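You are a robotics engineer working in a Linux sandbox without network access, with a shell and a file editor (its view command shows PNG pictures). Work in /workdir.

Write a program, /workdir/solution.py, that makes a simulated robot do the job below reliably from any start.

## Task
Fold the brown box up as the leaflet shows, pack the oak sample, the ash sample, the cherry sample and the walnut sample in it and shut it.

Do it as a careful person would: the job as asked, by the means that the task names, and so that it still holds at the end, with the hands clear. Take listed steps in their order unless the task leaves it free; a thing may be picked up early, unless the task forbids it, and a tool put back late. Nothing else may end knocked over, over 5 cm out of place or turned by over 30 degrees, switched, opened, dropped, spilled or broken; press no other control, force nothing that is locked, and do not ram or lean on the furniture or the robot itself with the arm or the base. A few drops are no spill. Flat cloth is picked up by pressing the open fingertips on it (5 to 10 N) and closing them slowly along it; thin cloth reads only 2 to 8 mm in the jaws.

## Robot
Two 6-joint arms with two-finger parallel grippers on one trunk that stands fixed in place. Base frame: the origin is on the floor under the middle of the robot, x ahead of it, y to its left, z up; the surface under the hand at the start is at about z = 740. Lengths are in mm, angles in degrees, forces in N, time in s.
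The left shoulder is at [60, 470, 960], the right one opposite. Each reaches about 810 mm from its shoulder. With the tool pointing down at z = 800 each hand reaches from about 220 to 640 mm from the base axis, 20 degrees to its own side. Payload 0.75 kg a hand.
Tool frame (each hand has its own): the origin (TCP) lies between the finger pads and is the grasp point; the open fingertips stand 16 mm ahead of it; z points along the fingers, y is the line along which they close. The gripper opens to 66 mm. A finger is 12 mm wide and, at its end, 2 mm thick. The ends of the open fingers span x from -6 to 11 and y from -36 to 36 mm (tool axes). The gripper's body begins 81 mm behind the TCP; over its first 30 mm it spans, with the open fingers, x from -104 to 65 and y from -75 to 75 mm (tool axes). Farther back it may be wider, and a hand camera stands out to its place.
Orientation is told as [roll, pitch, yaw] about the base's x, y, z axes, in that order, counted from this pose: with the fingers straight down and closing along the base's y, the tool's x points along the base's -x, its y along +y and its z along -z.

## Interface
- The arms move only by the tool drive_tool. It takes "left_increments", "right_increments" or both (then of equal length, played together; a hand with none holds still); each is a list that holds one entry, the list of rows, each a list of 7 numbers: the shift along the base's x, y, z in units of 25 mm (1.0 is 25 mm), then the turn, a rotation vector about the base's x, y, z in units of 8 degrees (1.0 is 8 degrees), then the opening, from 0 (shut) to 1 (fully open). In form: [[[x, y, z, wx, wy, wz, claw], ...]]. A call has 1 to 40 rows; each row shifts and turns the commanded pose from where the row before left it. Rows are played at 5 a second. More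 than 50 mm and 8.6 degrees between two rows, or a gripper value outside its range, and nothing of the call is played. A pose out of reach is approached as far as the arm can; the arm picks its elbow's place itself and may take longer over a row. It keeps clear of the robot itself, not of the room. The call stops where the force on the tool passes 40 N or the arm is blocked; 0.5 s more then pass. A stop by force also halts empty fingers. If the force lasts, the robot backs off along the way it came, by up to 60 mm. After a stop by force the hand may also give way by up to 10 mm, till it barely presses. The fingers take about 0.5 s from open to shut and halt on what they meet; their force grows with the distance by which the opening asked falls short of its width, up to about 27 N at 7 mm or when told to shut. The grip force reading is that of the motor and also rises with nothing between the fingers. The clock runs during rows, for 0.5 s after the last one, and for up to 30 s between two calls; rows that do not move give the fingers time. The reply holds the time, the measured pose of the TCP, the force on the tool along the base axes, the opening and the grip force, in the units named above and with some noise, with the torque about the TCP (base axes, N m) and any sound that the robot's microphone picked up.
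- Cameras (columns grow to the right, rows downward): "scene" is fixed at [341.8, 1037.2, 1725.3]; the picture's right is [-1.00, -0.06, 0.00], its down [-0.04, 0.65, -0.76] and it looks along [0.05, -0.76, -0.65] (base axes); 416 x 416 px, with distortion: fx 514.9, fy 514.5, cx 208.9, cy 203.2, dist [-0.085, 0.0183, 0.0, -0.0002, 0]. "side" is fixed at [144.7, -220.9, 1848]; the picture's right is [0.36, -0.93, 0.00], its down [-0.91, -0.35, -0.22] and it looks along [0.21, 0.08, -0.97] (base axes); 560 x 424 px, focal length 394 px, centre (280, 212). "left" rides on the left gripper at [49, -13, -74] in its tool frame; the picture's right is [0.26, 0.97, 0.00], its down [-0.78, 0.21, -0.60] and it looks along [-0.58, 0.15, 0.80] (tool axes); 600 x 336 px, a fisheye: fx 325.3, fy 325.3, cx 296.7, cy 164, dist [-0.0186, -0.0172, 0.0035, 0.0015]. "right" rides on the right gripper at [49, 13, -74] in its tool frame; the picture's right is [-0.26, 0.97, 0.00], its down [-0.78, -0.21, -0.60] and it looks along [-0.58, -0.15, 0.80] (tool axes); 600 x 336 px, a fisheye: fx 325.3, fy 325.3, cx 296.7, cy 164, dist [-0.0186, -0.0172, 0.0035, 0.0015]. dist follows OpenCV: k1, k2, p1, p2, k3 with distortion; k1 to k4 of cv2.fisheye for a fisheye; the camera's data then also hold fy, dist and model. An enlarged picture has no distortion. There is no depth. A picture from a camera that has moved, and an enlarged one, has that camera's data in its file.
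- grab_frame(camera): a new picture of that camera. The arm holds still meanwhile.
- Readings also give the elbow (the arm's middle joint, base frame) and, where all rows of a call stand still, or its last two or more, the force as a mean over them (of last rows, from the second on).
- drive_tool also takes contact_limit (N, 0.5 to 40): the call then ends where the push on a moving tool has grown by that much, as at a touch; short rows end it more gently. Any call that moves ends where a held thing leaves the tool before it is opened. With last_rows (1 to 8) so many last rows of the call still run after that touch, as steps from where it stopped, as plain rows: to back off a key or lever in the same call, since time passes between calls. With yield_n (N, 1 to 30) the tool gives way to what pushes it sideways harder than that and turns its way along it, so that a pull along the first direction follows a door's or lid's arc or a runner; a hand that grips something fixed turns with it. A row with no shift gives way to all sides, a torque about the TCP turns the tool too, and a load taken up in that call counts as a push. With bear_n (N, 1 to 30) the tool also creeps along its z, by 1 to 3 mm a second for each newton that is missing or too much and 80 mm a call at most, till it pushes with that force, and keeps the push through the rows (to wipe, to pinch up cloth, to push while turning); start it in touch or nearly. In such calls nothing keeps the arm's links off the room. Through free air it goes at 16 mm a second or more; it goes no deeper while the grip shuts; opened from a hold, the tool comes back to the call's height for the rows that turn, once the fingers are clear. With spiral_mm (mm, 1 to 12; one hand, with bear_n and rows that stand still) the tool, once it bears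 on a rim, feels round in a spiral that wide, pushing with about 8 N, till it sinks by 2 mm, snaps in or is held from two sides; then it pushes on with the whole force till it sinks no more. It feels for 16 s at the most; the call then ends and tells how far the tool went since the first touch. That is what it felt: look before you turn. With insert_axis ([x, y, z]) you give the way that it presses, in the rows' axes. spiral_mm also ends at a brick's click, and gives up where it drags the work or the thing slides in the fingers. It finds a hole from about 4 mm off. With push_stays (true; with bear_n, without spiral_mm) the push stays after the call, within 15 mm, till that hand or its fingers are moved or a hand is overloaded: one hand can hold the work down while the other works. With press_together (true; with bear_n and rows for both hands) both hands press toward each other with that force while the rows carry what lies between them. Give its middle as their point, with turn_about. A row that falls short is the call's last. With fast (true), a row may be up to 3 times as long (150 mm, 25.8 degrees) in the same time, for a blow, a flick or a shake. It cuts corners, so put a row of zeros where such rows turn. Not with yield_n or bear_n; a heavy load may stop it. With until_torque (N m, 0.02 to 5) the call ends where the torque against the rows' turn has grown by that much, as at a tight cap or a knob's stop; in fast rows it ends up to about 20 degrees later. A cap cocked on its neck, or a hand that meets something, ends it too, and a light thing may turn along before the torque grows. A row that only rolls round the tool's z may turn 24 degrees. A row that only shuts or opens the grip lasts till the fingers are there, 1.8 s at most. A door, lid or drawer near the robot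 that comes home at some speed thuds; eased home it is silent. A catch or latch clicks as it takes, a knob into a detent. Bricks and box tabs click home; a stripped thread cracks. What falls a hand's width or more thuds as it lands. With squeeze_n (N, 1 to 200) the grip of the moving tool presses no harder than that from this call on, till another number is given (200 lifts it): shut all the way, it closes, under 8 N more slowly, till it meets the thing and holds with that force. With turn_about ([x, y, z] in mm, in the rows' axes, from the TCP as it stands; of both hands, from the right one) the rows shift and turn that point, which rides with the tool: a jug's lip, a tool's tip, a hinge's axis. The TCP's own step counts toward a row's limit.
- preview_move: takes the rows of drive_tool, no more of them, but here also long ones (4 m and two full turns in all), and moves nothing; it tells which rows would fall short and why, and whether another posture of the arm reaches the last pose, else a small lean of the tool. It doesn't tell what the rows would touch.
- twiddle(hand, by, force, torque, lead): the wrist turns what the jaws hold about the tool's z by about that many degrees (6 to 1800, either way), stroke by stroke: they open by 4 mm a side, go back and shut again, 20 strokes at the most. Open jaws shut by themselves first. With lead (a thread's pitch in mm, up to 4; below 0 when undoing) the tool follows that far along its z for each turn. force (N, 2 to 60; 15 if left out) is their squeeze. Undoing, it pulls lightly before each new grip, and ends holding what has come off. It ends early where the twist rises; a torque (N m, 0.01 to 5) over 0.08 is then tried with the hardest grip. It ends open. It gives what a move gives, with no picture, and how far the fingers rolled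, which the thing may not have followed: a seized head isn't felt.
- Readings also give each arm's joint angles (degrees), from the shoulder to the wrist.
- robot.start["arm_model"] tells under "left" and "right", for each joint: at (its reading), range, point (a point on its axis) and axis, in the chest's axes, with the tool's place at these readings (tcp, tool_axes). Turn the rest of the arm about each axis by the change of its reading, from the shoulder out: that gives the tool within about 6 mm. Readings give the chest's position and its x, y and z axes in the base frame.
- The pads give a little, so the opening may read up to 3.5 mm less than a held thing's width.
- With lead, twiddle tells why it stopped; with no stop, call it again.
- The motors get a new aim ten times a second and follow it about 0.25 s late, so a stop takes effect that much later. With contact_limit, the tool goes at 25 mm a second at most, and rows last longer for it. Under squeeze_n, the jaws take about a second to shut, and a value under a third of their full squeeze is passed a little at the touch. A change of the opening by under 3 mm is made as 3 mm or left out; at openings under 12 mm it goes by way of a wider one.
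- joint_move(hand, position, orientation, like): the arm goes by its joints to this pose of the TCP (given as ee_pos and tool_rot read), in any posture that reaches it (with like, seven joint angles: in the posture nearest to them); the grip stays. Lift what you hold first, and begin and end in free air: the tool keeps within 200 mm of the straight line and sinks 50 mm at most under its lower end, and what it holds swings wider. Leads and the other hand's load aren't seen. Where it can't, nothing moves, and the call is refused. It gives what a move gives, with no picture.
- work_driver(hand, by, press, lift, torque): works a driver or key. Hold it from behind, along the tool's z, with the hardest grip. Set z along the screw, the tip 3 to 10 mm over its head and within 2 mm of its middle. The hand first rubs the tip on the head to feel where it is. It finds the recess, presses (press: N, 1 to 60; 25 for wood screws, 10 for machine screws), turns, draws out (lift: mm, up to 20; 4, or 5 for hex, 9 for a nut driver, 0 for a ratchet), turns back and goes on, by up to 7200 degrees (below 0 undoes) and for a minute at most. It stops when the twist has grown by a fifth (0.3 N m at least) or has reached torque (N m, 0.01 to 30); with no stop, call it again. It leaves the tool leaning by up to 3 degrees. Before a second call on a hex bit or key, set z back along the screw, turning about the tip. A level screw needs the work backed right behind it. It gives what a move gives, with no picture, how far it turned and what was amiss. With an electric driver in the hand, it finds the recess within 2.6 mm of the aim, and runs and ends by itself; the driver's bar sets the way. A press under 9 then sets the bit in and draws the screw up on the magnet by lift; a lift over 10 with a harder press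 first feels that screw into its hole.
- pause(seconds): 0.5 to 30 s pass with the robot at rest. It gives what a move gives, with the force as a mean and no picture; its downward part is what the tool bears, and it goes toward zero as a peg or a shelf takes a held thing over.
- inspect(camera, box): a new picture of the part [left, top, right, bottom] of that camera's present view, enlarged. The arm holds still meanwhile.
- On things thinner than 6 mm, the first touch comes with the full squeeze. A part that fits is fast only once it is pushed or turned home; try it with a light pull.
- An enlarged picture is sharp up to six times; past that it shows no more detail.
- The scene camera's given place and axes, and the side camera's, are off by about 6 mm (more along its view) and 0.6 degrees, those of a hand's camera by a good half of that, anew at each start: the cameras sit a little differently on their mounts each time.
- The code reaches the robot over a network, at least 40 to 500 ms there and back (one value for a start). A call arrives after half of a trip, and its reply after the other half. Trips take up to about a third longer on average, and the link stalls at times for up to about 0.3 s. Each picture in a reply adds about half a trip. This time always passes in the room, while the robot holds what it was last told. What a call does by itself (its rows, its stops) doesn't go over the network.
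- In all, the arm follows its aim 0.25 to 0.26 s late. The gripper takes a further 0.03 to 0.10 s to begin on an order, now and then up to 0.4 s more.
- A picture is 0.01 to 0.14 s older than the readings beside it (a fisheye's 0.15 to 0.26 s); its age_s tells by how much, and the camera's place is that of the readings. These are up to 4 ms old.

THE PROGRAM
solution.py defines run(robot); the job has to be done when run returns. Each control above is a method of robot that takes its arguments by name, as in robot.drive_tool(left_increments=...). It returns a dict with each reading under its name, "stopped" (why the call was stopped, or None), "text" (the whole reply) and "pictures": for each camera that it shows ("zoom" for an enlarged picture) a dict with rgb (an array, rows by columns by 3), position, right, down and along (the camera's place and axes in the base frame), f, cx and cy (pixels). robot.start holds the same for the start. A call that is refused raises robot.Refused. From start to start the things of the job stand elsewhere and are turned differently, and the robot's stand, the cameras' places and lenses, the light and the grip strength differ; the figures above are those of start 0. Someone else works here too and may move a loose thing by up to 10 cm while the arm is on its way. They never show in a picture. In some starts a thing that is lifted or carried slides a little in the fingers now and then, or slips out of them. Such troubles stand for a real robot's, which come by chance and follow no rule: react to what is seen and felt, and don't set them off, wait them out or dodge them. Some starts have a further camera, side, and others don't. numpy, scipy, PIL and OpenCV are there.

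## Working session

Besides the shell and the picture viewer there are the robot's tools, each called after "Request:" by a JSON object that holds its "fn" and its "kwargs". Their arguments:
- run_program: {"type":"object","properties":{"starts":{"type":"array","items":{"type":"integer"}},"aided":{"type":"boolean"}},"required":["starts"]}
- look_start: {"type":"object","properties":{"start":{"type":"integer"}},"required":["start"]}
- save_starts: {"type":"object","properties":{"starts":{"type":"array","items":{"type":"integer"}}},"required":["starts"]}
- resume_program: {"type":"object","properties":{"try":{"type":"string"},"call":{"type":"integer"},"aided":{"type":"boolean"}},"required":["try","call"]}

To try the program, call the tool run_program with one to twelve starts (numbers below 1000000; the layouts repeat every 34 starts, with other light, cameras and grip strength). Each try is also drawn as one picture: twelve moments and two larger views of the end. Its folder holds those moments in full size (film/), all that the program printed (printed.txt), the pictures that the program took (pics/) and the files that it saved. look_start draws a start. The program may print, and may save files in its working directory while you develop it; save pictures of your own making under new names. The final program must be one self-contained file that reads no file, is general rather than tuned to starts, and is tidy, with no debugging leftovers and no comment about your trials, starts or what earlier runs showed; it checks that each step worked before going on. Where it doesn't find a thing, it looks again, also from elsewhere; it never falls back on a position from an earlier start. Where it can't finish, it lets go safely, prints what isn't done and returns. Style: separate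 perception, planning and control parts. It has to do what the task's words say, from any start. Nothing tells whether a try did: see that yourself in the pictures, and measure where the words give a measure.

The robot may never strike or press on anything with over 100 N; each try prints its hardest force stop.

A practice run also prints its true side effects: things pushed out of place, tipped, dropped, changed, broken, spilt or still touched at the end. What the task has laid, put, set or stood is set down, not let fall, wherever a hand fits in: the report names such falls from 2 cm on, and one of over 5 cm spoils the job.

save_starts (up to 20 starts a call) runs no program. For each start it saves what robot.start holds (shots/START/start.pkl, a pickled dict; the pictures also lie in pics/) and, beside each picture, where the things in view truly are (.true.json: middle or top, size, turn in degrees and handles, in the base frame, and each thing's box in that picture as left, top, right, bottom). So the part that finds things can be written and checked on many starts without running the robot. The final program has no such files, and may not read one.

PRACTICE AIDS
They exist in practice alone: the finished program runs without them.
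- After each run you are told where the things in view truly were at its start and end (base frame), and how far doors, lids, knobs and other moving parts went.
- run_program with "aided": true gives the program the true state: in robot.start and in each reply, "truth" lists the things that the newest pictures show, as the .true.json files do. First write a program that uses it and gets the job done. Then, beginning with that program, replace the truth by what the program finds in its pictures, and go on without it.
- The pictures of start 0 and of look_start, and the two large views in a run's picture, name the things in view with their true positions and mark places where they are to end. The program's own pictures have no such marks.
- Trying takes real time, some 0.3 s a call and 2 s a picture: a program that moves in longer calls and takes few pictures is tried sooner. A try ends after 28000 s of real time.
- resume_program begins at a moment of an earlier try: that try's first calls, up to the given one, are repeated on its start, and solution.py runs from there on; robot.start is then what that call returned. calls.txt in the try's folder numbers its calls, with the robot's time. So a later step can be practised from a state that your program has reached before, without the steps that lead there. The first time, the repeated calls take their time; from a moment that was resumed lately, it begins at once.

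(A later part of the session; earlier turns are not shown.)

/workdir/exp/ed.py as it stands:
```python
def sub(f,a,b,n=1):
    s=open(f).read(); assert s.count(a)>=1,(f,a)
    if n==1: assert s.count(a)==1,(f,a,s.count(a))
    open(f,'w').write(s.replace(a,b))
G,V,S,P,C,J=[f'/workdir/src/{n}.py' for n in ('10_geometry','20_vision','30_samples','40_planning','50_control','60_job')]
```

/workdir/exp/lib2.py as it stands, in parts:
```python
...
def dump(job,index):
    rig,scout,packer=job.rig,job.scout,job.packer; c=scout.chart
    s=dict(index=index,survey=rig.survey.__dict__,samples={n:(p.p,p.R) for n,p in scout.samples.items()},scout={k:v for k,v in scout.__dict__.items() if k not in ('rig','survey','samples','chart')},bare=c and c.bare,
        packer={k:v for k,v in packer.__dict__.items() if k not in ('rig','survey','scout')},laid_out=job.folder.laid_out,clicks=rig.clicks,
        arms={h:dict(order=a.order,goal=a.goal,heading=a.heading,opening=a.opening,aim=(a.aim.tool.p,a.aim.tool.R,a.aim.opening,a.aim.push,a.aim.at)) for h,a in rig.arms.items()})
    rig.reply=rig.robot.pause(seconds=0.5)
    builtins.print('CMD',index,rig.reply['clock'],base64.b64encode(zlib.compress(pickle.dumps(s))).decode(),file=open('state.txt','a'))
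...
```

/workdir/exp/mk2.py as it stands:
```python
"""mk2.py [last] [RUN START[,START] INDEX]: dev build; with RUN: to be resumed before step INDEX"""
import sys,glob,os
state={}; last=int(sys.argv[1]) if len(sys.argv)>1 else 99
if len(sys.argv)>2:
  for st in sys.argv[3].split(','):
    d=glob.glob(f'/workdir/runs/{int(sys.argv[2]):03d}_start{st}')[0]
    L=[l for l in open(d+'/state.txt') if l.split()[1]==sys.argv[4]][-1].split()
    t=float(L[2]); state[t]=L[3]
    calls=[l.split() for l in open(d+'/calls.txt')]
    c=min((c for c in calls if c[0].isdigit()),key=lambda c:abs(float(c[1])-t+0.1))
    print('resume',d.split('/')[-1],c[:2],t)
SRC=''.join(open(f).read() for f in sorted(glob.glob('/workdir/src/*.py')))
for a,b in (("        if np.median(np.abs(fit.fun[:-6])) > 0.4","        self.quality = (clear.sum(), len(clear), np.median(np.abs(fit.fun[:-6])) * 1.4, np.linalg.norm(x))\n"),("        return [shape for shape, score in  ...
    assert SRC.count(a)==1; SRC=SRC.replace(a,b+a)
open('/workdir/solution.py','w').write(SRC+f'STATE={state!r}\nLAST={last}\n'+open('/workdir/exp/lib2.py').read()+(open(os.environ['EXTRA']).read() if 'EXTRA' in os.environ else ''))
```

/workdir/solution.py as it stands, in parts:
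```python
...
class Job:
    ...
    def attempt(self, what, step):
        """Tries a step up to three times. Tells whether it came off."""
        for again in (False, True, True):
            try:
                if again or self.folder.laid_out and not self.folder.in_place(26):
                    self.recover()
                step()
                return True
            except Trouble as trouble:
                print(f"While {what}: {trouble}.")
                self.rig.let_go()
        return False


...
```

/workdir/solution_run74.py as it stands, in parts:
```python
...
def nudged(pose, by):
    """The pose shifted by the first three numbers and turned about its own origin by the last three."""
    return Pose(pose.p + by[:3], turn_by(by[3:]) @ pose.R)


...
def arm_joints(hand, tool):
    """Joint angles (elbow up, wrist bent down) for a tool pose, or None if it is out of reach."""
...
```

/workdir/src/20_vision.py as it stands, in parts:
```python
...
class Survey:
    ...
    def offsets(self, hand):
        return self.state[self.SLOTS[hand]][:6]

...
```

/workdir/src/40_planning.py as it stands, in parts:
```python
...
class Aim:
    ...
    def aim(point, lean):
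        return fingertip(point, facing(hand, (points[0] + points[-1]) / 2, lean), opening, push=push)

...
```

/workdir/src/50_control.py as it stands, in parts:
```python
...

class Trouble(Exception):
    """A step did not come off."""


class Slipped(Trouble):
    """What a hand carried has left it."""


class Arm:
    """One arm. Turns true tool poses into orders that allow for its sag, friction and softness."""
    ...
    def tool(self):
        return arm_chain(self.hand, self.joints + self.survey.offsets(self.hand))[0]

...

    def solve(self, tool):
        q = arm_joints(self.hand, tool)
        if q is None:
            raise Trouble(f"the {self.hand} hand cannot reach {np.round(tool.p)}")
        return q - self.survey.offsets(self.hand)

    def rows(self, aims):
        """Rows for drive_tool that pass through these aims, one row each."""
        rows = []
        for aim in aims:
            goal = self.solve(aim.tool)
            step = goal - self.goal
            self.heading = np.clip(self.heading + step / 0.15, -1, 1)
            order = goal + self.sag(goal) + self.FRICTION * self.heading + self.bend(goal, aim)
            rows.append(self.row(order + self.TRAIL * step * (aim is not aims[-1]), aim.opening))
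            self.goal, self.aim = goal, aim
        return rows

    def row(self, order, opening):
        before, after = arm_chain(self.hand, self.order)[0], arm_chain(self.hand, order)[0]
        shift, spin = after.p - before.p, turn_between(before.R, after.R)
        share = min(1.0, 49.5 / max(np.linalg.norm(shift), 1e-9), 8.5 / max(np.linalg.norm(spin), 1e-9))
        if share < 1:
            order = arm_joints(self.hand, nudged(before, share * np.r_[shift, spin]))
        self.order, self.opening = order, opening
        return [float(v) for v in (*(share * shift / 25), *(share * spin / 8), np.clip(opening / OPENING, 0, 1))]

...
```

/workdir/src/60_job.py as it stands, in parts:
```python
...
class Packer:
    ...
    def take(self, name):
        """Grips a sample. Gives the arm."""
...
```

```bash
cd /workdir && sed -i "s/scout={k:v for k,v in scout.__dict__.items() if k not in ('rig','survey','samples','chart')}/scout={k:v for k,v in scout.__dict__.items() if k not in ('rig','survey','samples','chart') and not callable(v)}/" exp/lib2.py && grep -c "not callable" exp/lib2.py && cat src/40_planning.py
```

```text
1


# ======================================================================================
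# Planning
# ======================================================================================

class Aim:
    """A tool pose with the opening, and a push (base axes, N) that a point of the tool is to exert."""

    def __init__(self, tool, opening, push=(0, 0, 0), at=(0, 0, TIP)):
        self.tool, self.opening = tool, float(opening)
        self.push, self.at = np.array(push, float), np.array(at, float)

    def copy(self, opening=None, push=None, shift=(0, 0, 0)):
        return Aim(self.tool.shifted(shift), self.opening if opening is None else opening,
                   self.push if push is None else push, self.at)

    def placed(self, frame):
        """The same aim in the base frame. In a mirrored frame the two fingers change places."""
        tool, swap = frame @ self.tool, vec(1, np.sign(np.linalg.det(frame.R)), 1)
        return Aim(Pose(tool.p, tool.R * swap), self.opening, frame.R @ self.push, self.at * swap)

    def toward(self, other, t):
        tool = nudged(self.tool, t * np.r_[other.tool.p - self.tool.p, turn_between(self.tool.R, other.tool.R)])
        return Aim(tool, *(a + t * (b - a) for a, b in
                           ((self.opening, other.opening), (self.push, other.push), (self.at, other.at))))


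def distance(a, b):
    """How far two tool poses are apart, with a degree counted as a millimetre and a half."""
    return math.hypot(np.linalg.norm(a.p - b.p), 1.5 * np.linalg.norm(turn_between(a.R, b.R)))


def straight(start, aims, speed=1.0):
    """One aim for each row, along straight pieces, with a gentle start and end."""
    aims = [start, *aims]
    lengths = [max(np.linalg.norm(b.tool.p - a.tool.p) / 12, np.linalg.norm(turn_between(a.tool.R, b.tool.R)) / 4,
                   abs(b.opening - a.opening) / 25, np.linalg.norm(b.push - a.push) / 7, 1e-3) / speed
               for a, b in zip(aims, aims[1:])]
    marks = np.r_[0, np.cumsum(lengths)]
    places = np.interp(eased(marks[-1]) * marks[-1], marks, np.arange(len(aims)))
    return [aims[i].toward(aims[i + 1], s - i) for s in places for i in [min(int(s), len(aims) - 2)]]


def eased(rows):
    """Shares of a way at the end of each row, for a way that takes so many rows at full speed."""
    steps = np.ones(math.ceil(rows) + (rows > 2))
    if rows > 2:
        steps[[0, -1]] = 0.5
    return np.cumsum(steps) / steps.sum()


# Outermost points of the gripper with its cameras, in the tool's frame.
HULL = np.array([(x, s * y, z) for s in (1, -1) for x, y, z in
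                 [(6, 36, 17), (-6, 36, 17), (20, 76, -72), (-20, 76, -72), (20, 76, -100), (-20, 76, -100),
                  (65, 28, -66), (65, 28, -88), (-60, 25, -115), (-113, 25, -115), (-113, 25, -158)]], float)


def clearance(box, angles, start, end, least):
    """How high the fingertips have to go between two points, to pass over the box."""
    poses = panel_poses(angles)
    points = box @ np.vstack([poses[name] @ RIMS[name][0][1] for name in PANELS])
    way = (end - start)[:2]
    shares = np.clip((points - start)[:, :2] @ way / (way @ way + 1), 0, 1)
    near = np.linalg.norm((points - start)[:, :2] - shares[:, None] * way, axis=1) < 110
    return max(least, points[near, 2].max(initial=0) - TABLE_Z + 30)


def within_reach(hand, tool, reach=592.0):
    """The pose drawn toward the shoulder, on its level, as far as the arm needs."""
    wrist = tool.p - HAND * tool.R[:, 2] - SHOULDER[hand]
    excess = np.linalg.norm(wrist[:2]) - math.sqrt(max(reach ** 2 - wrist[2] ** 2, 0.0))
    return tool.shifted(-max(excess, 0.0) * unit(wrist * vec(1, 1, 0)))


def detour(hand, start, end, height):
    """A way through free air: up, across by the joints and down."""
    def raised(aim):
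        tool = aim.tool.shifted(Z * max(0.0, TABLE_Z + height - (aim.tool @ HULL)[:, 2].min()))
        return Aim(within_reach(hand, tool), aim.opening, at=aim.at)

    first, last = raised(start), raised(end)
    q0, q1 = arm_joints(hand, first.tool), arm_joints(hand, last.tool)
    across = [raised(Aim(arm_chain(hand, q0 + t * (q1 - q0))[0], first.opening + t * (last.opening - first.opening)))
              for t in np.linspace(0, 1, 13)[1:]]
    return straight(start, [first, *across, end], speed=1.8)


def upright(camera_side):
    """Fingers straight down, with the hand's camera toward this side."""
    return np.column_stack([camera_side, np.cross(-Z, camera_side), -Z])


def leaning(R, toward, degrees):
    """The same hand with its upper end leant toward a level direction."""
    return turn(np.cross(Z, toward), degrees) @ R


def fingertip(point, R, opening=0.0, side=None, push=(0, 0, 0)):
    """The aim that puts the shut fingers' tip, or that of the open finger on this side, at a point."""
    at = vec(0, 0 if side is None else np.sign(R[:, 1] @ side) * opening / 2, TIP)
    return Aim(Pose(point - R @ at, R), opening, push, at)


def facing(hand, point, lean=0.0, tilt=0.0, spin=0.0):
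    """The arm's easiest orientation at a point, leant toward its shoulder, tilted aside and spun about the fingers."""
    back = unit((SHOULDER[hand] - point) * vec(1, 1, 0))
    return turn(back, SENSE[hand] * tilt) @ leaning(turn(Z, SENSE[hand] * spin) @ upright(back), back, lean)


def comfortable(hand, tool):
    """Whether the arm takes this pose, and one above it, with room to spare.

    That is, in its joints, toward its own stand, and toward the far side of the table, where the leaflet leans.
    """
    x, y, z = (tool @ HULL).T
    near = np.hypot(x - SHOULDER[hand][0], y - SHOULDER[hand][1]).min() < 90 or (x[z < 900] < 190).any()
    far = (x > np.where(np.abs(y) < 340, max(585, tool.p[0] + 25) + 0.3 * (z - TABLE_Z), np.inf))[2:].any()
    postures = [arm_joints(hand, tool.shifted(up * Z)) for up in (0, 100)]
    low, high = (JOINT_RANGE + (8, -8)).T
    return not near and not far and all(q is not None and q[2] > 33 and q[4] > 14 and ((low < q) & (q < high)).all()
                                        for q in postures)


def viewing(point, R, distance):
    """The aim from which the hand's camera sees a point between the open fingers, from this distance."""
    return Aim(Pose(point - R @ (vec(49, 0, -74) + distance * vec(-0.5, 0, 0.865)), R), OPENING)


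def standing_by(hand):
    point = vec(400, -420 * SENSE[hand], TABLE_Z + 130)
    return fingertip(point, facing(hand, point), OPENING)


def between(start, end, t):
    return box_frame(*(start.p + t * (end.p - start.p))[:2], start.yaw + t * wrap(end.yaw - start.yaw))


def working_place(box):
    """Where the blank is folded: square to the robot, within reach of both hands."""
    return box_frame(397, -66, 2) if box.R[1, 1] > 0 else box_frame(397, 66, 178)


def sliding_aims(hand, points, opening, press):
    """Aims that slide a thing along these points by pressing on it, or None if the arm cannot."""
    push = press * (0.35 * unit(points[-1] - points[0] + 1e-6 * X) - Z)

    def aim(point, lean):
        return fingertip(point, facing(hand, (points[0] + points[-1]) / 2, lean), opening, push=push)

    first, last = ([lean for lean in (0, 10, -10, 20, -20, 30, -30, 40, 45) if comfortable(hand, aim(point, lean).tool)]
                   for point in (points[0], points[-1]))
    leans = min(((a, b) for a in first for b in last if abs(a - b) <= 20), key=np.ptp, default=None)
    return leans and [aim(point, lean) for point, lean in zip(points, np.linspace(*leans, len(points)))]


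def dragging_aims(hand, frames, ys):
    """Aims that drag the blank through these frames, by the first spot at these ys that stays over the table."""
    for spot in (vec(x, y, CARD) for y in ys for x in (0, 60, -60, 100, -100)):
        points = [frame @ spot for frame in frames]
        aims = points[0][0] > 275 and sliding_aims(hand, points, 0, 8)
        if aims:
            return aims
    raise Trouble(f"the {hand} hand cannot reach the blank")


def work_zone(start, end):
    """What the blank sweeps on its way from one pose to another, and what the fingers need in front of it."""
    outlines = [np.insert(np.array(panel[3], float), 2, 0, axis=1) for panel in PANELS.values()]
    return ([between(start, end, t) @ outline for t in np.linspace(0, 1, 16) for outline in outlines]
            + [end @ [(-30, -230, 0), (30, -230, 0), (0, 0, 0)]])


# How far the hand leans along a sample, and the opening that leaves room for its neighbours.
GRIP_LEAN, NARROW = 10.0, 56.0


def gripping_aim(hand, sample, opening=OPENING):
    """The jaws across a sample, the hand leaning along it; None if the arm cannot take it where it lies."""
    along = sample.R[:, 0] * np.sign(sample.R[:, 0] @ (SHOULDER[hand] - sample.p))
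    for side in (along, -along):
        aim = fingertip(sample.p + 8 * Z, leaning(upright(side), side, GRIP_LEAN), opening)
        if comfortable(hand, aim.tool):
            return aim
    return None


def sample_view(hand, sample):
    """The aim from which to measure a sample: with the hand turned as for the grip, else as steep as the arm can."""
    middle, grip = sample.p + SAMPLE[2] / 2 * Z, gripping_aim(hand, sample)
    for R in ([grip.tool.R] if grip else []) + [facing(hand, middle, lean) for lean in (0, -15, -30, 10, 20, 30)]:
        for distance in (230, 290):
            aim = viewing(middle, R, distance)
            if comfortable(hand, aim.tool):
                return aim
    raise Trouble(f"the {hand} hand cannot look at {np.round(middle)}")


def parking_place(chart, hand, sample, taken):
    """The nearest place, away from the cells that are taken, where a sample is easy to get at."""
    ground = chart.GROUND
    reach = np.linalg.norm((ground - SHOULDER[hand])[..., :2], axis=2)
    room = np.minimum.reduce([chart.room(taken) - 75, reach - 360, 520 - reach, ground[..., 0] - 320, 520 - ground[..., 0]])
    cost = np.linalg.norm(ground - sample.p, axis=2) + 30 * np.maximum(-room, 0)
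    for point in ground.reshape(-1, 3)[np.argsort(cost, axis=None)[:600:3]]:
        place = Pose(point, facing(hand, point) @ TOOL_DOWN)
        if gripping_aim(hand, place):
            return place
    raise Trouble("there is no room on the table")


def slide_into_reach(chart, hand, sample, blocked):
    """Aims that slide a sample by the shortest free straight way to where it can be taken."""
    top = sample.p + SAMPLE[2] * Z
    outline = sample @ SAMPLE_CORNERS
    blocked = blocked & ~chart.covered([outline])
    for length in range(50, 300, 25):
        for way in (turn(Z, a) @ unit((SHOULDER[hand] - top) * vec(1, 1, 0)) for a in sorted(range(-180, 180, 15), key=abs)):
            if (all(gripping_aim(hand, sample.shifted(way * (length - short))) for short in (0, 30))
                    and not blocked[chart.covered([np.vstack([outline, outline + way * (length + 10)])])].any()):
                aims = sliding_aims(hand, [top + way * length * t for t in (0, *eased(length / 10))], 28, 8)
                if aims:
                    return aims
    raise Trouble("a sample lies out of reach")


def pressing(spot, toward, lean, press):
    """Both fingertips on the card at a spot, the hand leaning out of the other's way."""
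    R = leaning(upright(Y), toward, lean)
    at = vec(5.5 * toward[1], 0, TIP)
    return Aim(Pose(spot + CARD * Z - R @ at, R), 50.0, -press * Z, at)


def crease_moment(angle, length):
    """What it takes, in N mm, to fold a crease of this length to an angle."""
    return 0.8 * length * min(1.0, (angle + 5) / 20)


class Fold:
    """The aims, in the box's frame, that raise a flat panel and fold it over."""

    def __init__(self, name, crease, outward, width, length, R, inset=10.0, stiff_from=180.0, lean=0.0):
        self.name, self.crease, self.outward, self.R = name, crease, outward, R
        self.width, self.length, self.inset, self.stiff_from, self.lean = width, length, inset, stiff_from, lean
        self.span = width + inset - 1

    def nip(self, roll, opening, lift=0.0, out=0.0, press=0.0, inward=0.0):
        """One finger presses inside the crease; the other takes the free edge and rises as the hand rolls."""
        R = leaning(self.R, -self.outward, roll)
        return fingertip(self.crease + (out - self.inset) * self.outward + (CARD + lift) * Z, R, opening,
                         -self.outward, -press * Z - inward * self.outward)

    def direction(self, angle):
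        return self.outward * math.cos(math.radians(angle)) + Z * math.sin(math.radians(angle))

    def outer_tip(self, point, angle, push):
        """While the panel is low, the hand may lean outward, so that its inner finger does not drag on the card."""
        R = leaning(self.R, self.outward, np.interp(angle, (20, 55), (self.lean, 0)))
        return fingertip(point, R, OPENING, self.outward, push)

    def foot(self, out, press=0.0, inward=0.0):
        """The outer fingertip on the table, so far beyond the free edge."""
        return self.outer_tip(self.crease + (self.width + out) * self.outward + (press == 0) * 4 * Z, 0,
                              -press * Z - inward * self.outward)

    def behind(self, angle, depth=10.0, gap=0.0, effort=1.0):
        """The outer finger lies behind the panel at this angle, its tip so deep below the free edge."""
        normal = self.direction(angle + 90)
        edge = self.crease + CARD / 2 * (Z - normal) + (self.width - 1.5 + gap) * self.direction(angle)
        moment = crease_moment(angle, self.length) * (1 + max(0.0, angle - self.stiff_from) / 4)
        push = effort * (normal * moment / (self.width - depth) - self.direction(angle) * np.interp(angle, (55, 85), (4, 0)))
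        return self.outer_tip(edge - depth * self.direction(max(angle, 83.5)), angle, push)


def side_fold(side, y):
    """Far over, a side gets stiff, as its ears come to bear on the flat walls."""
    return Fold("side" + TAG[side], vec(side * FLOOR_X, y, 0), side * X, 50.5, 176, upright(Y), 13, stiff_from=134)


def wing_fold(side):
    return Fold("wing" + TAG[side], vec(side * 82, 236, 0), side * X, 42.2, 161, upright(-Y), 15, lean=6)


def flap_fold():
    return Fold("flap", vec(0, 314.6, 0), Y, 41.6, 155, upright(-X))


def ear_aim(side, end, angle, effort=1.0):
    """A fingertip low down behind the ear of this side (-1, 1) and end of the box, with the ear at this angle."""
    along, ahead = (turn(Z, side * end * a) @ (end * Y) for a in (angle, angle + 90))
    point = vec(side * 90, end * 88.2, 12 + 13 * max(0.0, -side * along[0])) + 47 * along - CARD / 2 * ahead
    lean = (22 if side > 0 else np.interp(angle, (0, 90), (0, 16))) * end * Y + 12 * side * X * (end * along[1])
    R = leaning(turn(Z, side * end * max(angle, 0) / 2) @ upright(end * Y), lean, np.linalg.norm(lean))
    return fingertip(point, R, 45.0, -ahead, effort * ahead * crease_moment(max(angle, 0), 70) / 47)


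def rising(angle):
    """The direction of a panel in front of the box that has been raised to this angle."""
    return vec(0, -math.cos(math.radians(angle)), math.sin(math.radians(angle)))


def on_roll(raised, top, inner, place):
    """A point on the outside of the inner wall, so far from its crease, with the three front creases at these angles."""
    return (vec(0, -FLOOR_Y, CARD / 2) + WALL * rising(raised) + 6.9 * rising(raised + top)
            + place * rising(raised + top + inner) - CARD / 2 * rising(raised + top + inner + 90))


def on_wall(raised, height):
    """A point on the outside of the front wall."""
    return vec(0, -FLOOR_Y, CARD / 2) + height * rising(raised) - CARD / 2 * rising(raised + 90)


def at_front(lean):
    """The jaws closing along the box, the hand leaning away from its front."""
    return leaning(upright(-X), -Y, lean)


def scooping_aim(raised, top, inner, push=0.0, gap=0.0):
    """The outer finger under the inner wall's edge."""
    direction = raised + top + inner
    tip = on_roll(raised, top, inner, 48 + gap) - 9 * rising(max(direction, 48.5))
    return fingertip(tip, at_front(35), OPENING, -Y, push * rising(direction + 90))


def leading_aim(raised, top, inner, opening, push=(0, 0), gap=0.0):
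    """The back of the finger on the box's side leads the inner wall's edge up and over."""
    direction = raised + top + inner
    tip = on_roll(raised, top, inner, 48 + gap) - 16 * rising(max(direction, np.interp(direction, (50, 100), (104, 116))))
    return fingertip(tip - 2 * Y, at_front(np.interp(direction, (50, 100), (12, 0))), opening, Y, (0, *push))


def curling_aim(raised, top, inner, force, gap=0.0):
    """That finger's tip pushes the inner wall toward the front wall's foot, so that the top's outer crease gives."""
    tip = on_roll(raised, top, inner, 33) - gap * rising(raised + top + inner + 90)
    return fingertip(tip, at_front(0), 50, Y, force * unit(on_wall(raised, 0) - tip))


def raising_aim(raised, push=2.5, gap=0.0):
    """The outer finger under the front wall, the other beyond the inner wall."""
    tip = on_wall(raised, WALL + 1) - 10 * rising(max(raised, 54.5)) - gap * Y
    return fingertip(tip, at_front(42), OPENING, -Y, push * rising(raised + 90))


def folding_aim(top, inner, press, gap=0.0, place=39.0):
    """One fingertip on the upright front wall, the other on the inner wall, so far from its crease."""
    tip = on_roll(90, top, inner, place) - gap * rising(180 + top + inner)
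    other = on_wall(90, min(38.0, tip[2] - 3.5))
    span = tip - other
    return fingertip(other, at_front(math.degrees(math.atan2(span[2], span[1]))), np.linalg.norm(span), -Y, -press * Z)


def pinching_aim(height, opening, lean, press=0.0):
    """The jaws on the foot of the front wall and of the inner wall."""
    return fingertip(vec(0, max(opening, 10) / 2 - 93.1, height), at_front(lean), opening, push=-press * Z)


def opening_out(angle):
    """The direction of a panel behind the box that has been raised to this angle."""
    return vec(0, math.cos(math.radians(angle)), math.sin(math.radians(angle)))


def on_lid(back, lid, place, flap=0.0, down=0.0):
    """A point in the lid so far from its hinge, or from there down the flap, with the creases at these angles."""
    return (vec(0, FLOOR_Y, CARD / 2) + WALL * opening_out(back) + place * opening_out(back + lid)
            + down * opening_out(back + lid + flap))


def lifting_aim(back, opening, gap=0.0):
    """The jaws on the folded flap, with the back wall at this angle."""
    lid = min(back / 2, 9.0)
    along = 64 + 0.6 * (back + lid)
    tip = on_lid(back, lid, LID, along - back - lid, 17 + gap)
    return fingertip(tip, leaning(upright(-X), Y, 90 - along), opening, push=min(back / 10, 1.5) * opening_out(back + lid))


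def swinging_aim(angle, flip=1, bent=0.0):
    """Both fingertips behind the lid, with the back wall's and the lid's creases together at this angle.

    A lid whose crease is bent already gets pushed at its hinge until the back wall stands, lest its wings hit the ears.
    """
    back = min(angle - max(min(0.1 * angle, 10), bent), 90)
    place, push = np.interp(angle, (62, 95, 150), (150, 105, 70)), np.interp(angle, (10, 30, 95, 150), (0, 0.8, 1.2, 1.7))
    if bent > 15:
        place, push = np.interp(angle, (min(90 + bent, 148), 155), (4, 55)), np.interp(back, (45, 90), (0, 2.5))
    behind = opening_out(angle - 90)
    tip = on_lid(back, angle - back, place) + CARD / 2 * behind
    R, at = leaning(upright(flip * Y), Y, np.interp(angle, (100, 150), (45, 51))), vec(-5.5 * flip, 0, TIP)
    return Aim(Pose(tip - R @ at, R), OPENING, -behind * push, at)


def tucking_aim(ajar, flap, down=28.0, gap=0.0):
    """One fingertip on the lid, which is ajar by this angle, the other so far down the flap, folded to its angle."""
    opening, lid = 52.0, 90 - ajar
    outside = opening_out(lid + flap)
    tip = on_lid(90, lid, LID, flap, down) + CARD / 2 * outside
    drop = (on_lid(90, lid, LID) - tip) @ opening_out(lid) + CARD / 2
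    R = leaning(upright(-X), -Y, math.degrees(math.asin(drop / opening)) - ajar)
    push = -opening_out(lid) - outside * np.interp(flap, (55, 92), (0, 125)) / max(down, 24)
    return fingertip(tip + gap * Z, R, opening, -Y, push * (gap == 0))


def backstop_aim(y, height, press=0.0):
    """Both fingertips behind the back wall."""
    R, at = leaning(upright(-Y), Y, 15), vec(5.5, 0, TIP)
    return Aim(Pose(vec(0, y, height) - R @ at, R), OPENING, -press * Z, at)
```

```bash
cd /workdir && cat src/00_head.py && cat > /tmp/e.py <<'EOF'
exec(open('exp/ed.py').read())
sub(C,'''class Trouble(Exception):
    """A step did not come off."""


class Slipped(Trouble):
    """What a hand carried has left it."""


''','')
h=open('src/00_head.py').read()
open('src/00_head.py','w').write(h+'''

class Trouble(Exception):
    """A step did not come off."""


class Slipped(Trouble):
    """What a hand carried has left it."""
''')
sub(P,'''def within_reach(hand''','''def posture(hand, tool):
    """The joint angles for a pose that the arm has to take."""
    q = arm_joints(hand, tool)
    if q is None:
        raise Trouble(f"the {hand} hand cannot reach {np.round(tool.p)}")
    return q


def within_reach(hand''')
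sub(P,"q0, q1 = arm_joints(hand, first.tool), arm_joints(hand, last.tool)","q0, q1 = posture(hand, first.tool), posture(hand, last.tool)")
sub(C,'''    def solve(self, tool):
        q = arm_joints(self.hand, tool)
        if q is None:
            raise Trouble(f"the {self.hand} hand cannot reach {np.round(tool.p)}")
        return q - self.survey.offsets(self.hand)

''','')
sub(C,"goal = self.solve(aim.tool)","goal = posture(self.hand, aim.tool) - self.survey.offsets(self.hand)")
sub(C,"order = arm_joints(self.hand, nudged(","order = posture(self.hand, nudged(")
EOF
python3 /tmp/e.py; grep -n "\.solve(" src/*.py exp/lib2.py exp/dry2.py exp/x4.py; cat src/20_vision.py
```

```text
"""Fold a roll-end mailer box from its flat blank, pack four wood samples in it and shut it.

Lengths are in mm, angles in degrees. The parts are: geometry, perception, planning, control and the job.
"""
import math
import re
from contextlib import suppress
from functools import partial

import cv2
import numpy as np
from scipy.optimize import least_squares, linear_sum_assignment
from scipy.spatial.transform import Rotation



# ======================================================================================
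# Perception
# ======================================================================================

class View:
    """A picture with its camera: pose has the picture's right, down and viewing direction as axes.

    The layer card is 1 where card shows, -1 where the table does, and 0 elsewhere.
    """

    def __init__(self, picture, name, joints=None):
        self.name, self.joints = name, joints
        self.rgb = np.asarray(picture["rgb"])
        axes = np.column_stack([picture["right"], picture["down"], picture["along"]]).astype(float)
        u, _, vt = np.linalg.svd(axes)
        self.pose = Pose(picture["position"], u @ vt)
        self.focal = vec(picture["f"], picture.get("fy", picture["f"]))
        self.centre = vec(picture["cx"], picture["cy"])
        self.dist = picture.get("dist")
        self.fisheye = picture.get("model") == "fisheye"
        self.size = vec(self.rgb.shape[1], self.rgb.shape[0])
        self.colour = cv2.GaussianBlur(self.rgb.astype(np.float32), (0, 0), 0.7)
        self.card = card_like(self.colour).astype(np.float32) - table_like(self.colour)

    def project(self, points, pose=None):
        """Pixels of base-frame points; points outside the lens's field come out far off the picture."""
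        pose = pose or self.pose
        c = (np.asarray(points, float) - pose.p) @ pose.R
        if self.fisheye:
            r = np.maximum(np.hypot(c[..., 0], c[..., 1]), 1e-9)
            t = np.arctan2(r, c[..., 2])
            valid = t < 1.3
            bent = t * (1 + sum(k * t ** (2 * i + 2) for i, k in enumerate(self.dist)))
            n = c[..., :2] * (bent / r)[..., None]
        else:
            n = c[..., :2] / np.maximum(c[..., 2:], 1e-6)
            r2 = np.minimum((n * n).sum(-1), 4.0)
            valid = (c[..., 2] > 1) & (r2 < 1.2)
            if self.dist is not None:
                k1, k2, p1, p2, k3 = self.dist
                x, y = n[..., 0], n[..., 1]
                g = 1 + r2 * (k1 + r2 * (k2 + r2 * k3))
                n = np.stack([x * g + 2 * p1 * x * y + p2 * (r2 + 2 * x * x),
                              y * g + p1 * (r2 + 2 * y * y) + 2 * p2 * x * y], -1)
        return np.where(valid[..., None], n * self.focal + self.centre, -1e4)

    def contains(self, pixels, margin=1.0):
        return ((pixels >= margin) & (pixels <= self.size - margin)).all(-1)

    def sample(self, pixels, layer=None):
        """The colours, or another layer's values, at pixels (rows x columns x 2); zero outside the picture."""
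        p = (pixels - 0.5).astype(np.float32)
        return cv2.remap(self.colour if layer is None else layer, p[..., 0], p[..., 1], cv2.INTER_LINEAR)


def blueness(colour):
    """About 0.4 on the blue table, 0 on grey or black things and -0.2 on card; nearer to 0 in a glare."""
    return (colour[..., 2] - colour[..., 0]) / (colour[..., 2] + colour[..., 0] + 25.0)


def table_like(colour):
    blue = colour[..., 2]
    return (blueness(colour) > np.interp(blue, (40, 100, 170, 250), (0.33, 0.24, 0.14, 0.06))) & (blue > 40)


def card_like(colour):
    red = colour[..., 0]
    return (blueness(colour) < np.interp(red, (130, 220), (-0.07, -0.025))) & (red > 50)


def wood_like(colour):
    """True for card, too, and for the white labels."""
    return ~table_like(colour) & (colour[..., 0] > np.where(blueness(colour) < -0.1, 28, 110))


def table_grid(step, low=(100, -760), high=(900, 760), z=TABLE_Z):
    xs, ys = np.meshgrid(np.arange(low[0], high[0], step), np.arange(low[1], high[1], step), indexing="ij")
    return np.stack([xs, ys, np.full(xs.shape, float(z))], -1)


def find_blank(views, step=5.0):
    """Rough pose of the flat blank, within reach: its shape is matched to a top view made of all pictures."""
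    grid = table_grid(step, (-250, -800), (980, 800), TABLE_Z + CARD)
    card = sum(view.sample(view.project(grid), view.card) for view in views)
    half = int(400 / step)
    best = (-np.inf, None)
    for yaw in range(0, 360, 3):
        shape = np.zeros((2 * half + 1, 2 * half + 1), np.uint8)
        for _, _, _, outline in PANELS.values():
            points = np.array(outline) @ turn(Z, yaw)[:2, :2].T / step + half
            cv2.fillPoly(shape, [np.round(points[:, ::-1] * 16).astype(np.int32)], 1, shift=4)
        rim = (cv2.dilate(shape, np.ones((9, 9))) - shape).astype(np.float32)
        score = cv2.matchTemplate(card, shape.astype(np.float32) - rim, cv2.TM_CCORR)
        _, top, _, (column, row) = cv2.minMaxLoc(score)
        if top > best[0]:
            best = (top, box_frame(*grid[row + half, column + half, :2], yaw))
    return best[1]


def _rim(outline, spacing=4.0):
    """Points round a panel on both its faces, and the way that its edge runs at each."""
    points, runs = [], []
    for a, b in zip(outline, np.roll(outline, -1, 0)):
        count = max(1, int(np.linalg.norm(b - a) / spacing))
        points += [a + (b - a) * i / count for i in range(count)]
        runs += [unit(b - a) * (i > 0) for i in range(count)]
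    points, runs = np.array(points), np.column_stack([runs, np.zeros(len(runs))])
    return np.array([np.column_stack([points, np.full(len(points), z)]) for z in (0, CARD)]), np.array([runs, runs])


RIMS = {name: _rim(np.array(panel[3], float)) for name, panel in PANELS.items()}


def silhouette(view, camera, angles, scale=1, names=PANELS):
    """Mask of these panels of the box in a picture; the camera's pose is given in the box's frame."""
    mask = np.zeros((view.size[::-1] * scale).astype(int), np.uint8)
    poses = panel_poses(angles)
    for name in names:
        pixels = view.project(poses[name] @ RIMS[name][0], camera)
        pixels = pixels[:, (pixels[..., 0] > -1e3).all(0)]
        if pixels.shape[1] > 2:
            pixels = np.round((np.clip(pixels, -3e3, 3e3) * scale - 0.5) * 8).astype(np.int32)
            for face in (pixels[0], pixels[1], (pixels[0] + pixels[1]) // 2):
                cv2.fillPoly(mask, [np.ascontiguousarray(face)], 1, shift=3)
    return mask


def edge_offsets(view, pixels, normals, reach, inside=card_like):
    """How far along its normal each pixel is from a step from a thing to the table, and where there is a clear one."""
    steps = np.arange(-reach - 4, reach + 4.01, 0.5)
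    colour = view.sample(pixels[:, None] + steps[None, :, None] * normals[:, None])
    contrast = colour[..., 2] - colour[..., 0]
    inner, outer = slice(0, -12), slice(12, None)
    fits = inside(colour)[:, inner] & table_like(colour)[:, outer]
    rise = np.where(fits, contrast[:, 8:-4] - contrast[:, 4:-8], -1.0)
    rise = rise * np.exp(-0.5 * (steps[6:-6] / (1.2 * reach)) ** 2)
    index = rise.argmax(1)
    rows = np.arange(len(pixels))
    window = contrast[rows[:, None], index[:, None] + np.arange(13)]
    slope = np.maximum(np.diff(window, axis=1), 0) ** 2 + 1e-6
    offset = steps[index] + 0.25 + 0.5 * (slope @ np.arange(12)) / slope.sum(1)
    return offset, (rise[rows, index] > 4) & view.contains(pixels + offset[:, None] * normals, 4)


def outline_points(view, camera, angles):
    """Points of the box that lie on its outline in a picture, with pixels and outward normals."""
    poses = panel_poses(angles)
    points = np.vstack([(poses[name] @ RIMS[name][0]).reshape(-1, 3) for name in PANELS])
    runs = np.vstack([RIMS[name][1].reshape(-1, 3) @ poses[name].R.T for name in PANELS])
    pixels = view.project(points, camera)
    along = view.project(points + runs, camera) - pixels
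    length = np.linalg.norm(along, axis=1)
    keep = view.contains(pixels, 8) & (length > 0.05) & (length < 20)
    points, pixels = points[keep], pixels[keep]
    across = along[keep][:, ::-1] * vec(1, -1) / length[keep, None]
    mask = silhouette(view, camera, angles, 3)

    def covered(distance):
        columns, rows = ((pixels + distance * across) * 3).astype(int).T
        return mask[rows, columns] > 0

    ahead = ~covered(0.6) & ~covered(4) & covered(-4)
    behind = ~covered(-0.6) & ~covered(-4) & covered(4)
    across[behind] *= -1
    return points[ahead | behind], pixels[ahead | behind], across[ahead | behind]


def softened(residuals, scale):
    """Residuals whose squares add up to a loss that grows only slowly for outliers."""
    return np.sign(residuals) * np.sqrt(np.log1p((residuals / scale) ** 2))


# With a larger share of table in the box's place, the box is not where it is thought to be.
ASKEW = 0.08


class Survey:
    """A Kalman filter over the joints' reading errors, the cameras' mounting errors and the box's place."""

    SLOTS = {"left": slice(0, 12), "right": slice(12, 24), "scene": slice(24, 30), "side": slice(30, 36)}
    BOX = slice(36, 39)
    PICTURE_NOISE = np.diag(vec(0.6, 0.6, 0.6, 0.12, 0.12, 0.12) ** 2)

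    def __init__(self):
        self.angles = {}
        self.forget()

    def forget(self):
        arm = [0.8, 0.8, 0.8, 2.0, 2.0, 2.0] + [2.5] * 3 + [0.35] * 3
        fixed = [7.0] * 3 + [0.7] * 3
        self.state = np.zeros(39)
        self.spread = np.diag(np.square(arm * 2 + fixed * 2 + [0.0] * 3))

    @property
    def box(self):
        return box_frame(*self.state[self.BOX])

    def offsets(self, hand):
        return self.state[self.SLOTS[hand]][:6]

    def unsettle(self, mm, degrees, box=None):
        """The box may have moved by about so much, from where it was or from a new guess."""
        if box is not None:
            self.state[self.BOX] = (*box.p[:2], box.yaw)
        self.spread[self.BOX, self.BOX] += np.diag(vec(mm, mm, degrees) ** 2)

    def camera(self, view, state=None):
        """Where the camera truly was."""
        errors = (self.state if state is None else state)[self.SLOTS[view.name]]
        if view.joints is None:
            return nudged(view.pose, errors)
        mount = arm_chain(view.name, view.joints)[0].inverse() @ view.pose
        return arm_chain(view.name, view.joints + errors[:6])[0] @ nudged(mount, errors[6:])

    def camera_in_box(self, view, state=None):
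        state = self.state if state is None else state
        return box_frame(*state[self.BOX]).inverse() @ self.camera(view, state)

    def absorb(self, view):
        """Fits the box's outline to a picture and learns from it. Tells whether it fitted."""
        guess = self.camera_in_box(view)
        moved = [self.camera_in_box(view, self.state + 0.01 * e) for e in np.eye(len(self.state))]
        slope = np.array([np.r_[m.p - guess.p, turn_between(guess.R, m.R)] for m in moved]).T / 0.01
        expected = slope @ self.spread @ slope.T + self.PICTURE_NOISE
        root = np.linalg.cholesky(expected)
        x = np.zeros(6)
        for reach in (36, 24, 16, 10, 6, 4, 3):
            points, pixels, normals = outline_points(view, nudged(guess, root @ x), self.angles)
            if len(points) < 25:
                return False
            offset, clear = edge_offsets(view, pixels, normals, reach)
            if clear.sum() < 25:
                return False
            points, normals, found = points[clear], normals[clear], (pixels + offset[:, None] * normals)[clear]

            def misfit(x):
                gaps = ((view.project(points, nudged(guess, root @ x)) - found) * normals).sum(1)
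                return np.r_[0.5 * softened(gaps, max(0.7, reach / 5)), x]

            fit = least_squares(misfit, x, max_nfev=20)
            x = fit.x
        if np.median(np.abs(fit.fun[:-6])) > 0.4 or np.linalg.norm(x) > 7:
            return False
        gain = self.spread @ slope.T @ np.linalg.inv(expected)
        self.state = self.state + gain @ root @ x
        self.spread = self.spread - gain @ (expected - root @ np.linalg.inv(fit.jac.T @ fit.jac) @ root.T) @ gain.T
        return True

    def follow(self, view):
        """Absorbs a picture of a box that may have moved a little or, failing that, more. Tells whether it fitted."""
        for mm, degrees in ((3, 1), (15, 5)):
            spread = self.spread.copy()
            self.unsettle(mm, degrees)
            if self.absorb(view):
                return True
            self.spread = spread
        return False

    def missing(self, view):
        """The share of the box, as far as a picture should show it, in whose place there is table."""
        mask = cv2.erode(silhouette(view, self.camera_in_box(view), self.angles), np.ones((5, 5)))
        seen = view.card[mask > 0]
        return (seen < 0).sum() / (np.abs(seen).sum() + 300)

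    def seek(self, views):
        """The pose near the last one in which the box, folded as it is, covers the most card and the least table."""
        poses = panel_poses(self.angles)
        points = np.vstack([poses[name] @ (0.8 * rim[1, ::6] + 0.2 * rim[1].mean(0)) for name, (rim, _) in RIMS.items()])
        shifts = table_grid(10, (-120, -120), (121, 121), 0).reshape(-1, 1, 3)
        frames = [box_frame(*self.box.p[:2], self.box.yaw + spin) for spin in range(-32, 33, 4)]
        scores = np.array([sum(view.sample(view.project(frame @ points + shifts, self.camera(view)), view.card).sum(1)
                               for view in views) for frame in frames])
        frame, shift = np.unravel_index(scores.argmax(), scores.shape)
        return frames[frame].shifted(shifts[shift, 0])

    def fitting(self, views, shapes):
        """Those of these sets of crease angles with which the box, but for its floppy ears, fits the pictures."""
        outline = partial(silhouette, names=[name for name in PANELS if "ear" not in name])
        scores = np.array([sum(view.card[outline(view, self.camera_in_box(view), {**self.angles, **shape}) > 0].sum()
                               for view in views) for shape in shapes])
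        return [shape for shape, score in zip(shapes, scores) if score > scores.max() - 100]

    def crease_angle(self, view, name, top=112):
        """The highest angle of a crease that fits the box's outline in a picture."""
        return self.fitting([view], [{name: angle} for angle in range(0, top + 1, 2)])[-1][name]

    def ear_angle(self, view, name):
        """An ear is seen against card: this is the angle at which its rim lies on the strongest edges."""
        camera, points, runs = self.camera_in_box(view), RIMS[name][0].mean(0), RIMS[name][1][0]
        free = (np.abs(points[:, 1]) > FLOOR_Y + 15) & runs.any(1)

        def strength(angle):
            pose = panel_poses({**self.angles, name: angle})[name]
            pixels = view.project(pose @ points[free], camera)
            along = view.project(pose @ (points + runs)[free], camera) - pixels
            across = along[:, ::-1] * vec(1, -1) / (np.linalg.norm(along, axis=1, keepdims=True) + 1e-6)
            colour = view.sample(pixels[:, None] + np.arange(-6, 7, 3)[:, None] * across[:, None])
            steps = np.abs(np.diff(np.log(colour + 10), axis=1)).max(2).sum(1)
            lit = colour.max(2).min(1) > 22
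            return np.minimum(steps[lit], 0.8).sum() / (lit.sum() + 6)

        return max(range(-45, 124, 3), key=strength)
```

```bash
cd /workdir && cat > /tmp/e.py <<'EOF'
exec(open('exp/ed.py').read())
sub(J,'''        """Tries a step up to three times. Tells whether it came off."""''','''        """Tries a step up to three times, also if no sense could be made of a picture. Tells whether it came off."""''')
sub(J,"except Trouble as trouble:","except (Trouble, ValueError) as trouble:")
EOF
python3 /tmp/e.py; timeout 500 python3 exp/dry2.py 0 0-23 | tail -12; mkdir -p /tmp/old && mv runs/083_* /tmp/old/ ; EXTRA=exp/x4.py python3 exp/mk2.py 23 && python3 -m py_compile solution.py && ls runs | tail -3
```

```text
    nip<fold_up {'gap': 25}
    sweep<fold_up {'gap': 23}
    sweep<fold_up {'gap': 23}
    sweep<fold_up {'gap': 24}
    sweep<fold_up {'gap': 24}
    sweep<fold_up {'gap': 23}
    sweep<fold_up {'gap': 23}
    sweep<fold_up {'gap': 23}
    lift<sweep {'gap': 26}
    lift<hold {'gap': 30}
    hold<hold_roll {'gap': 26}
   time 858
077_start900515
077_start926633
x077_start225382
```

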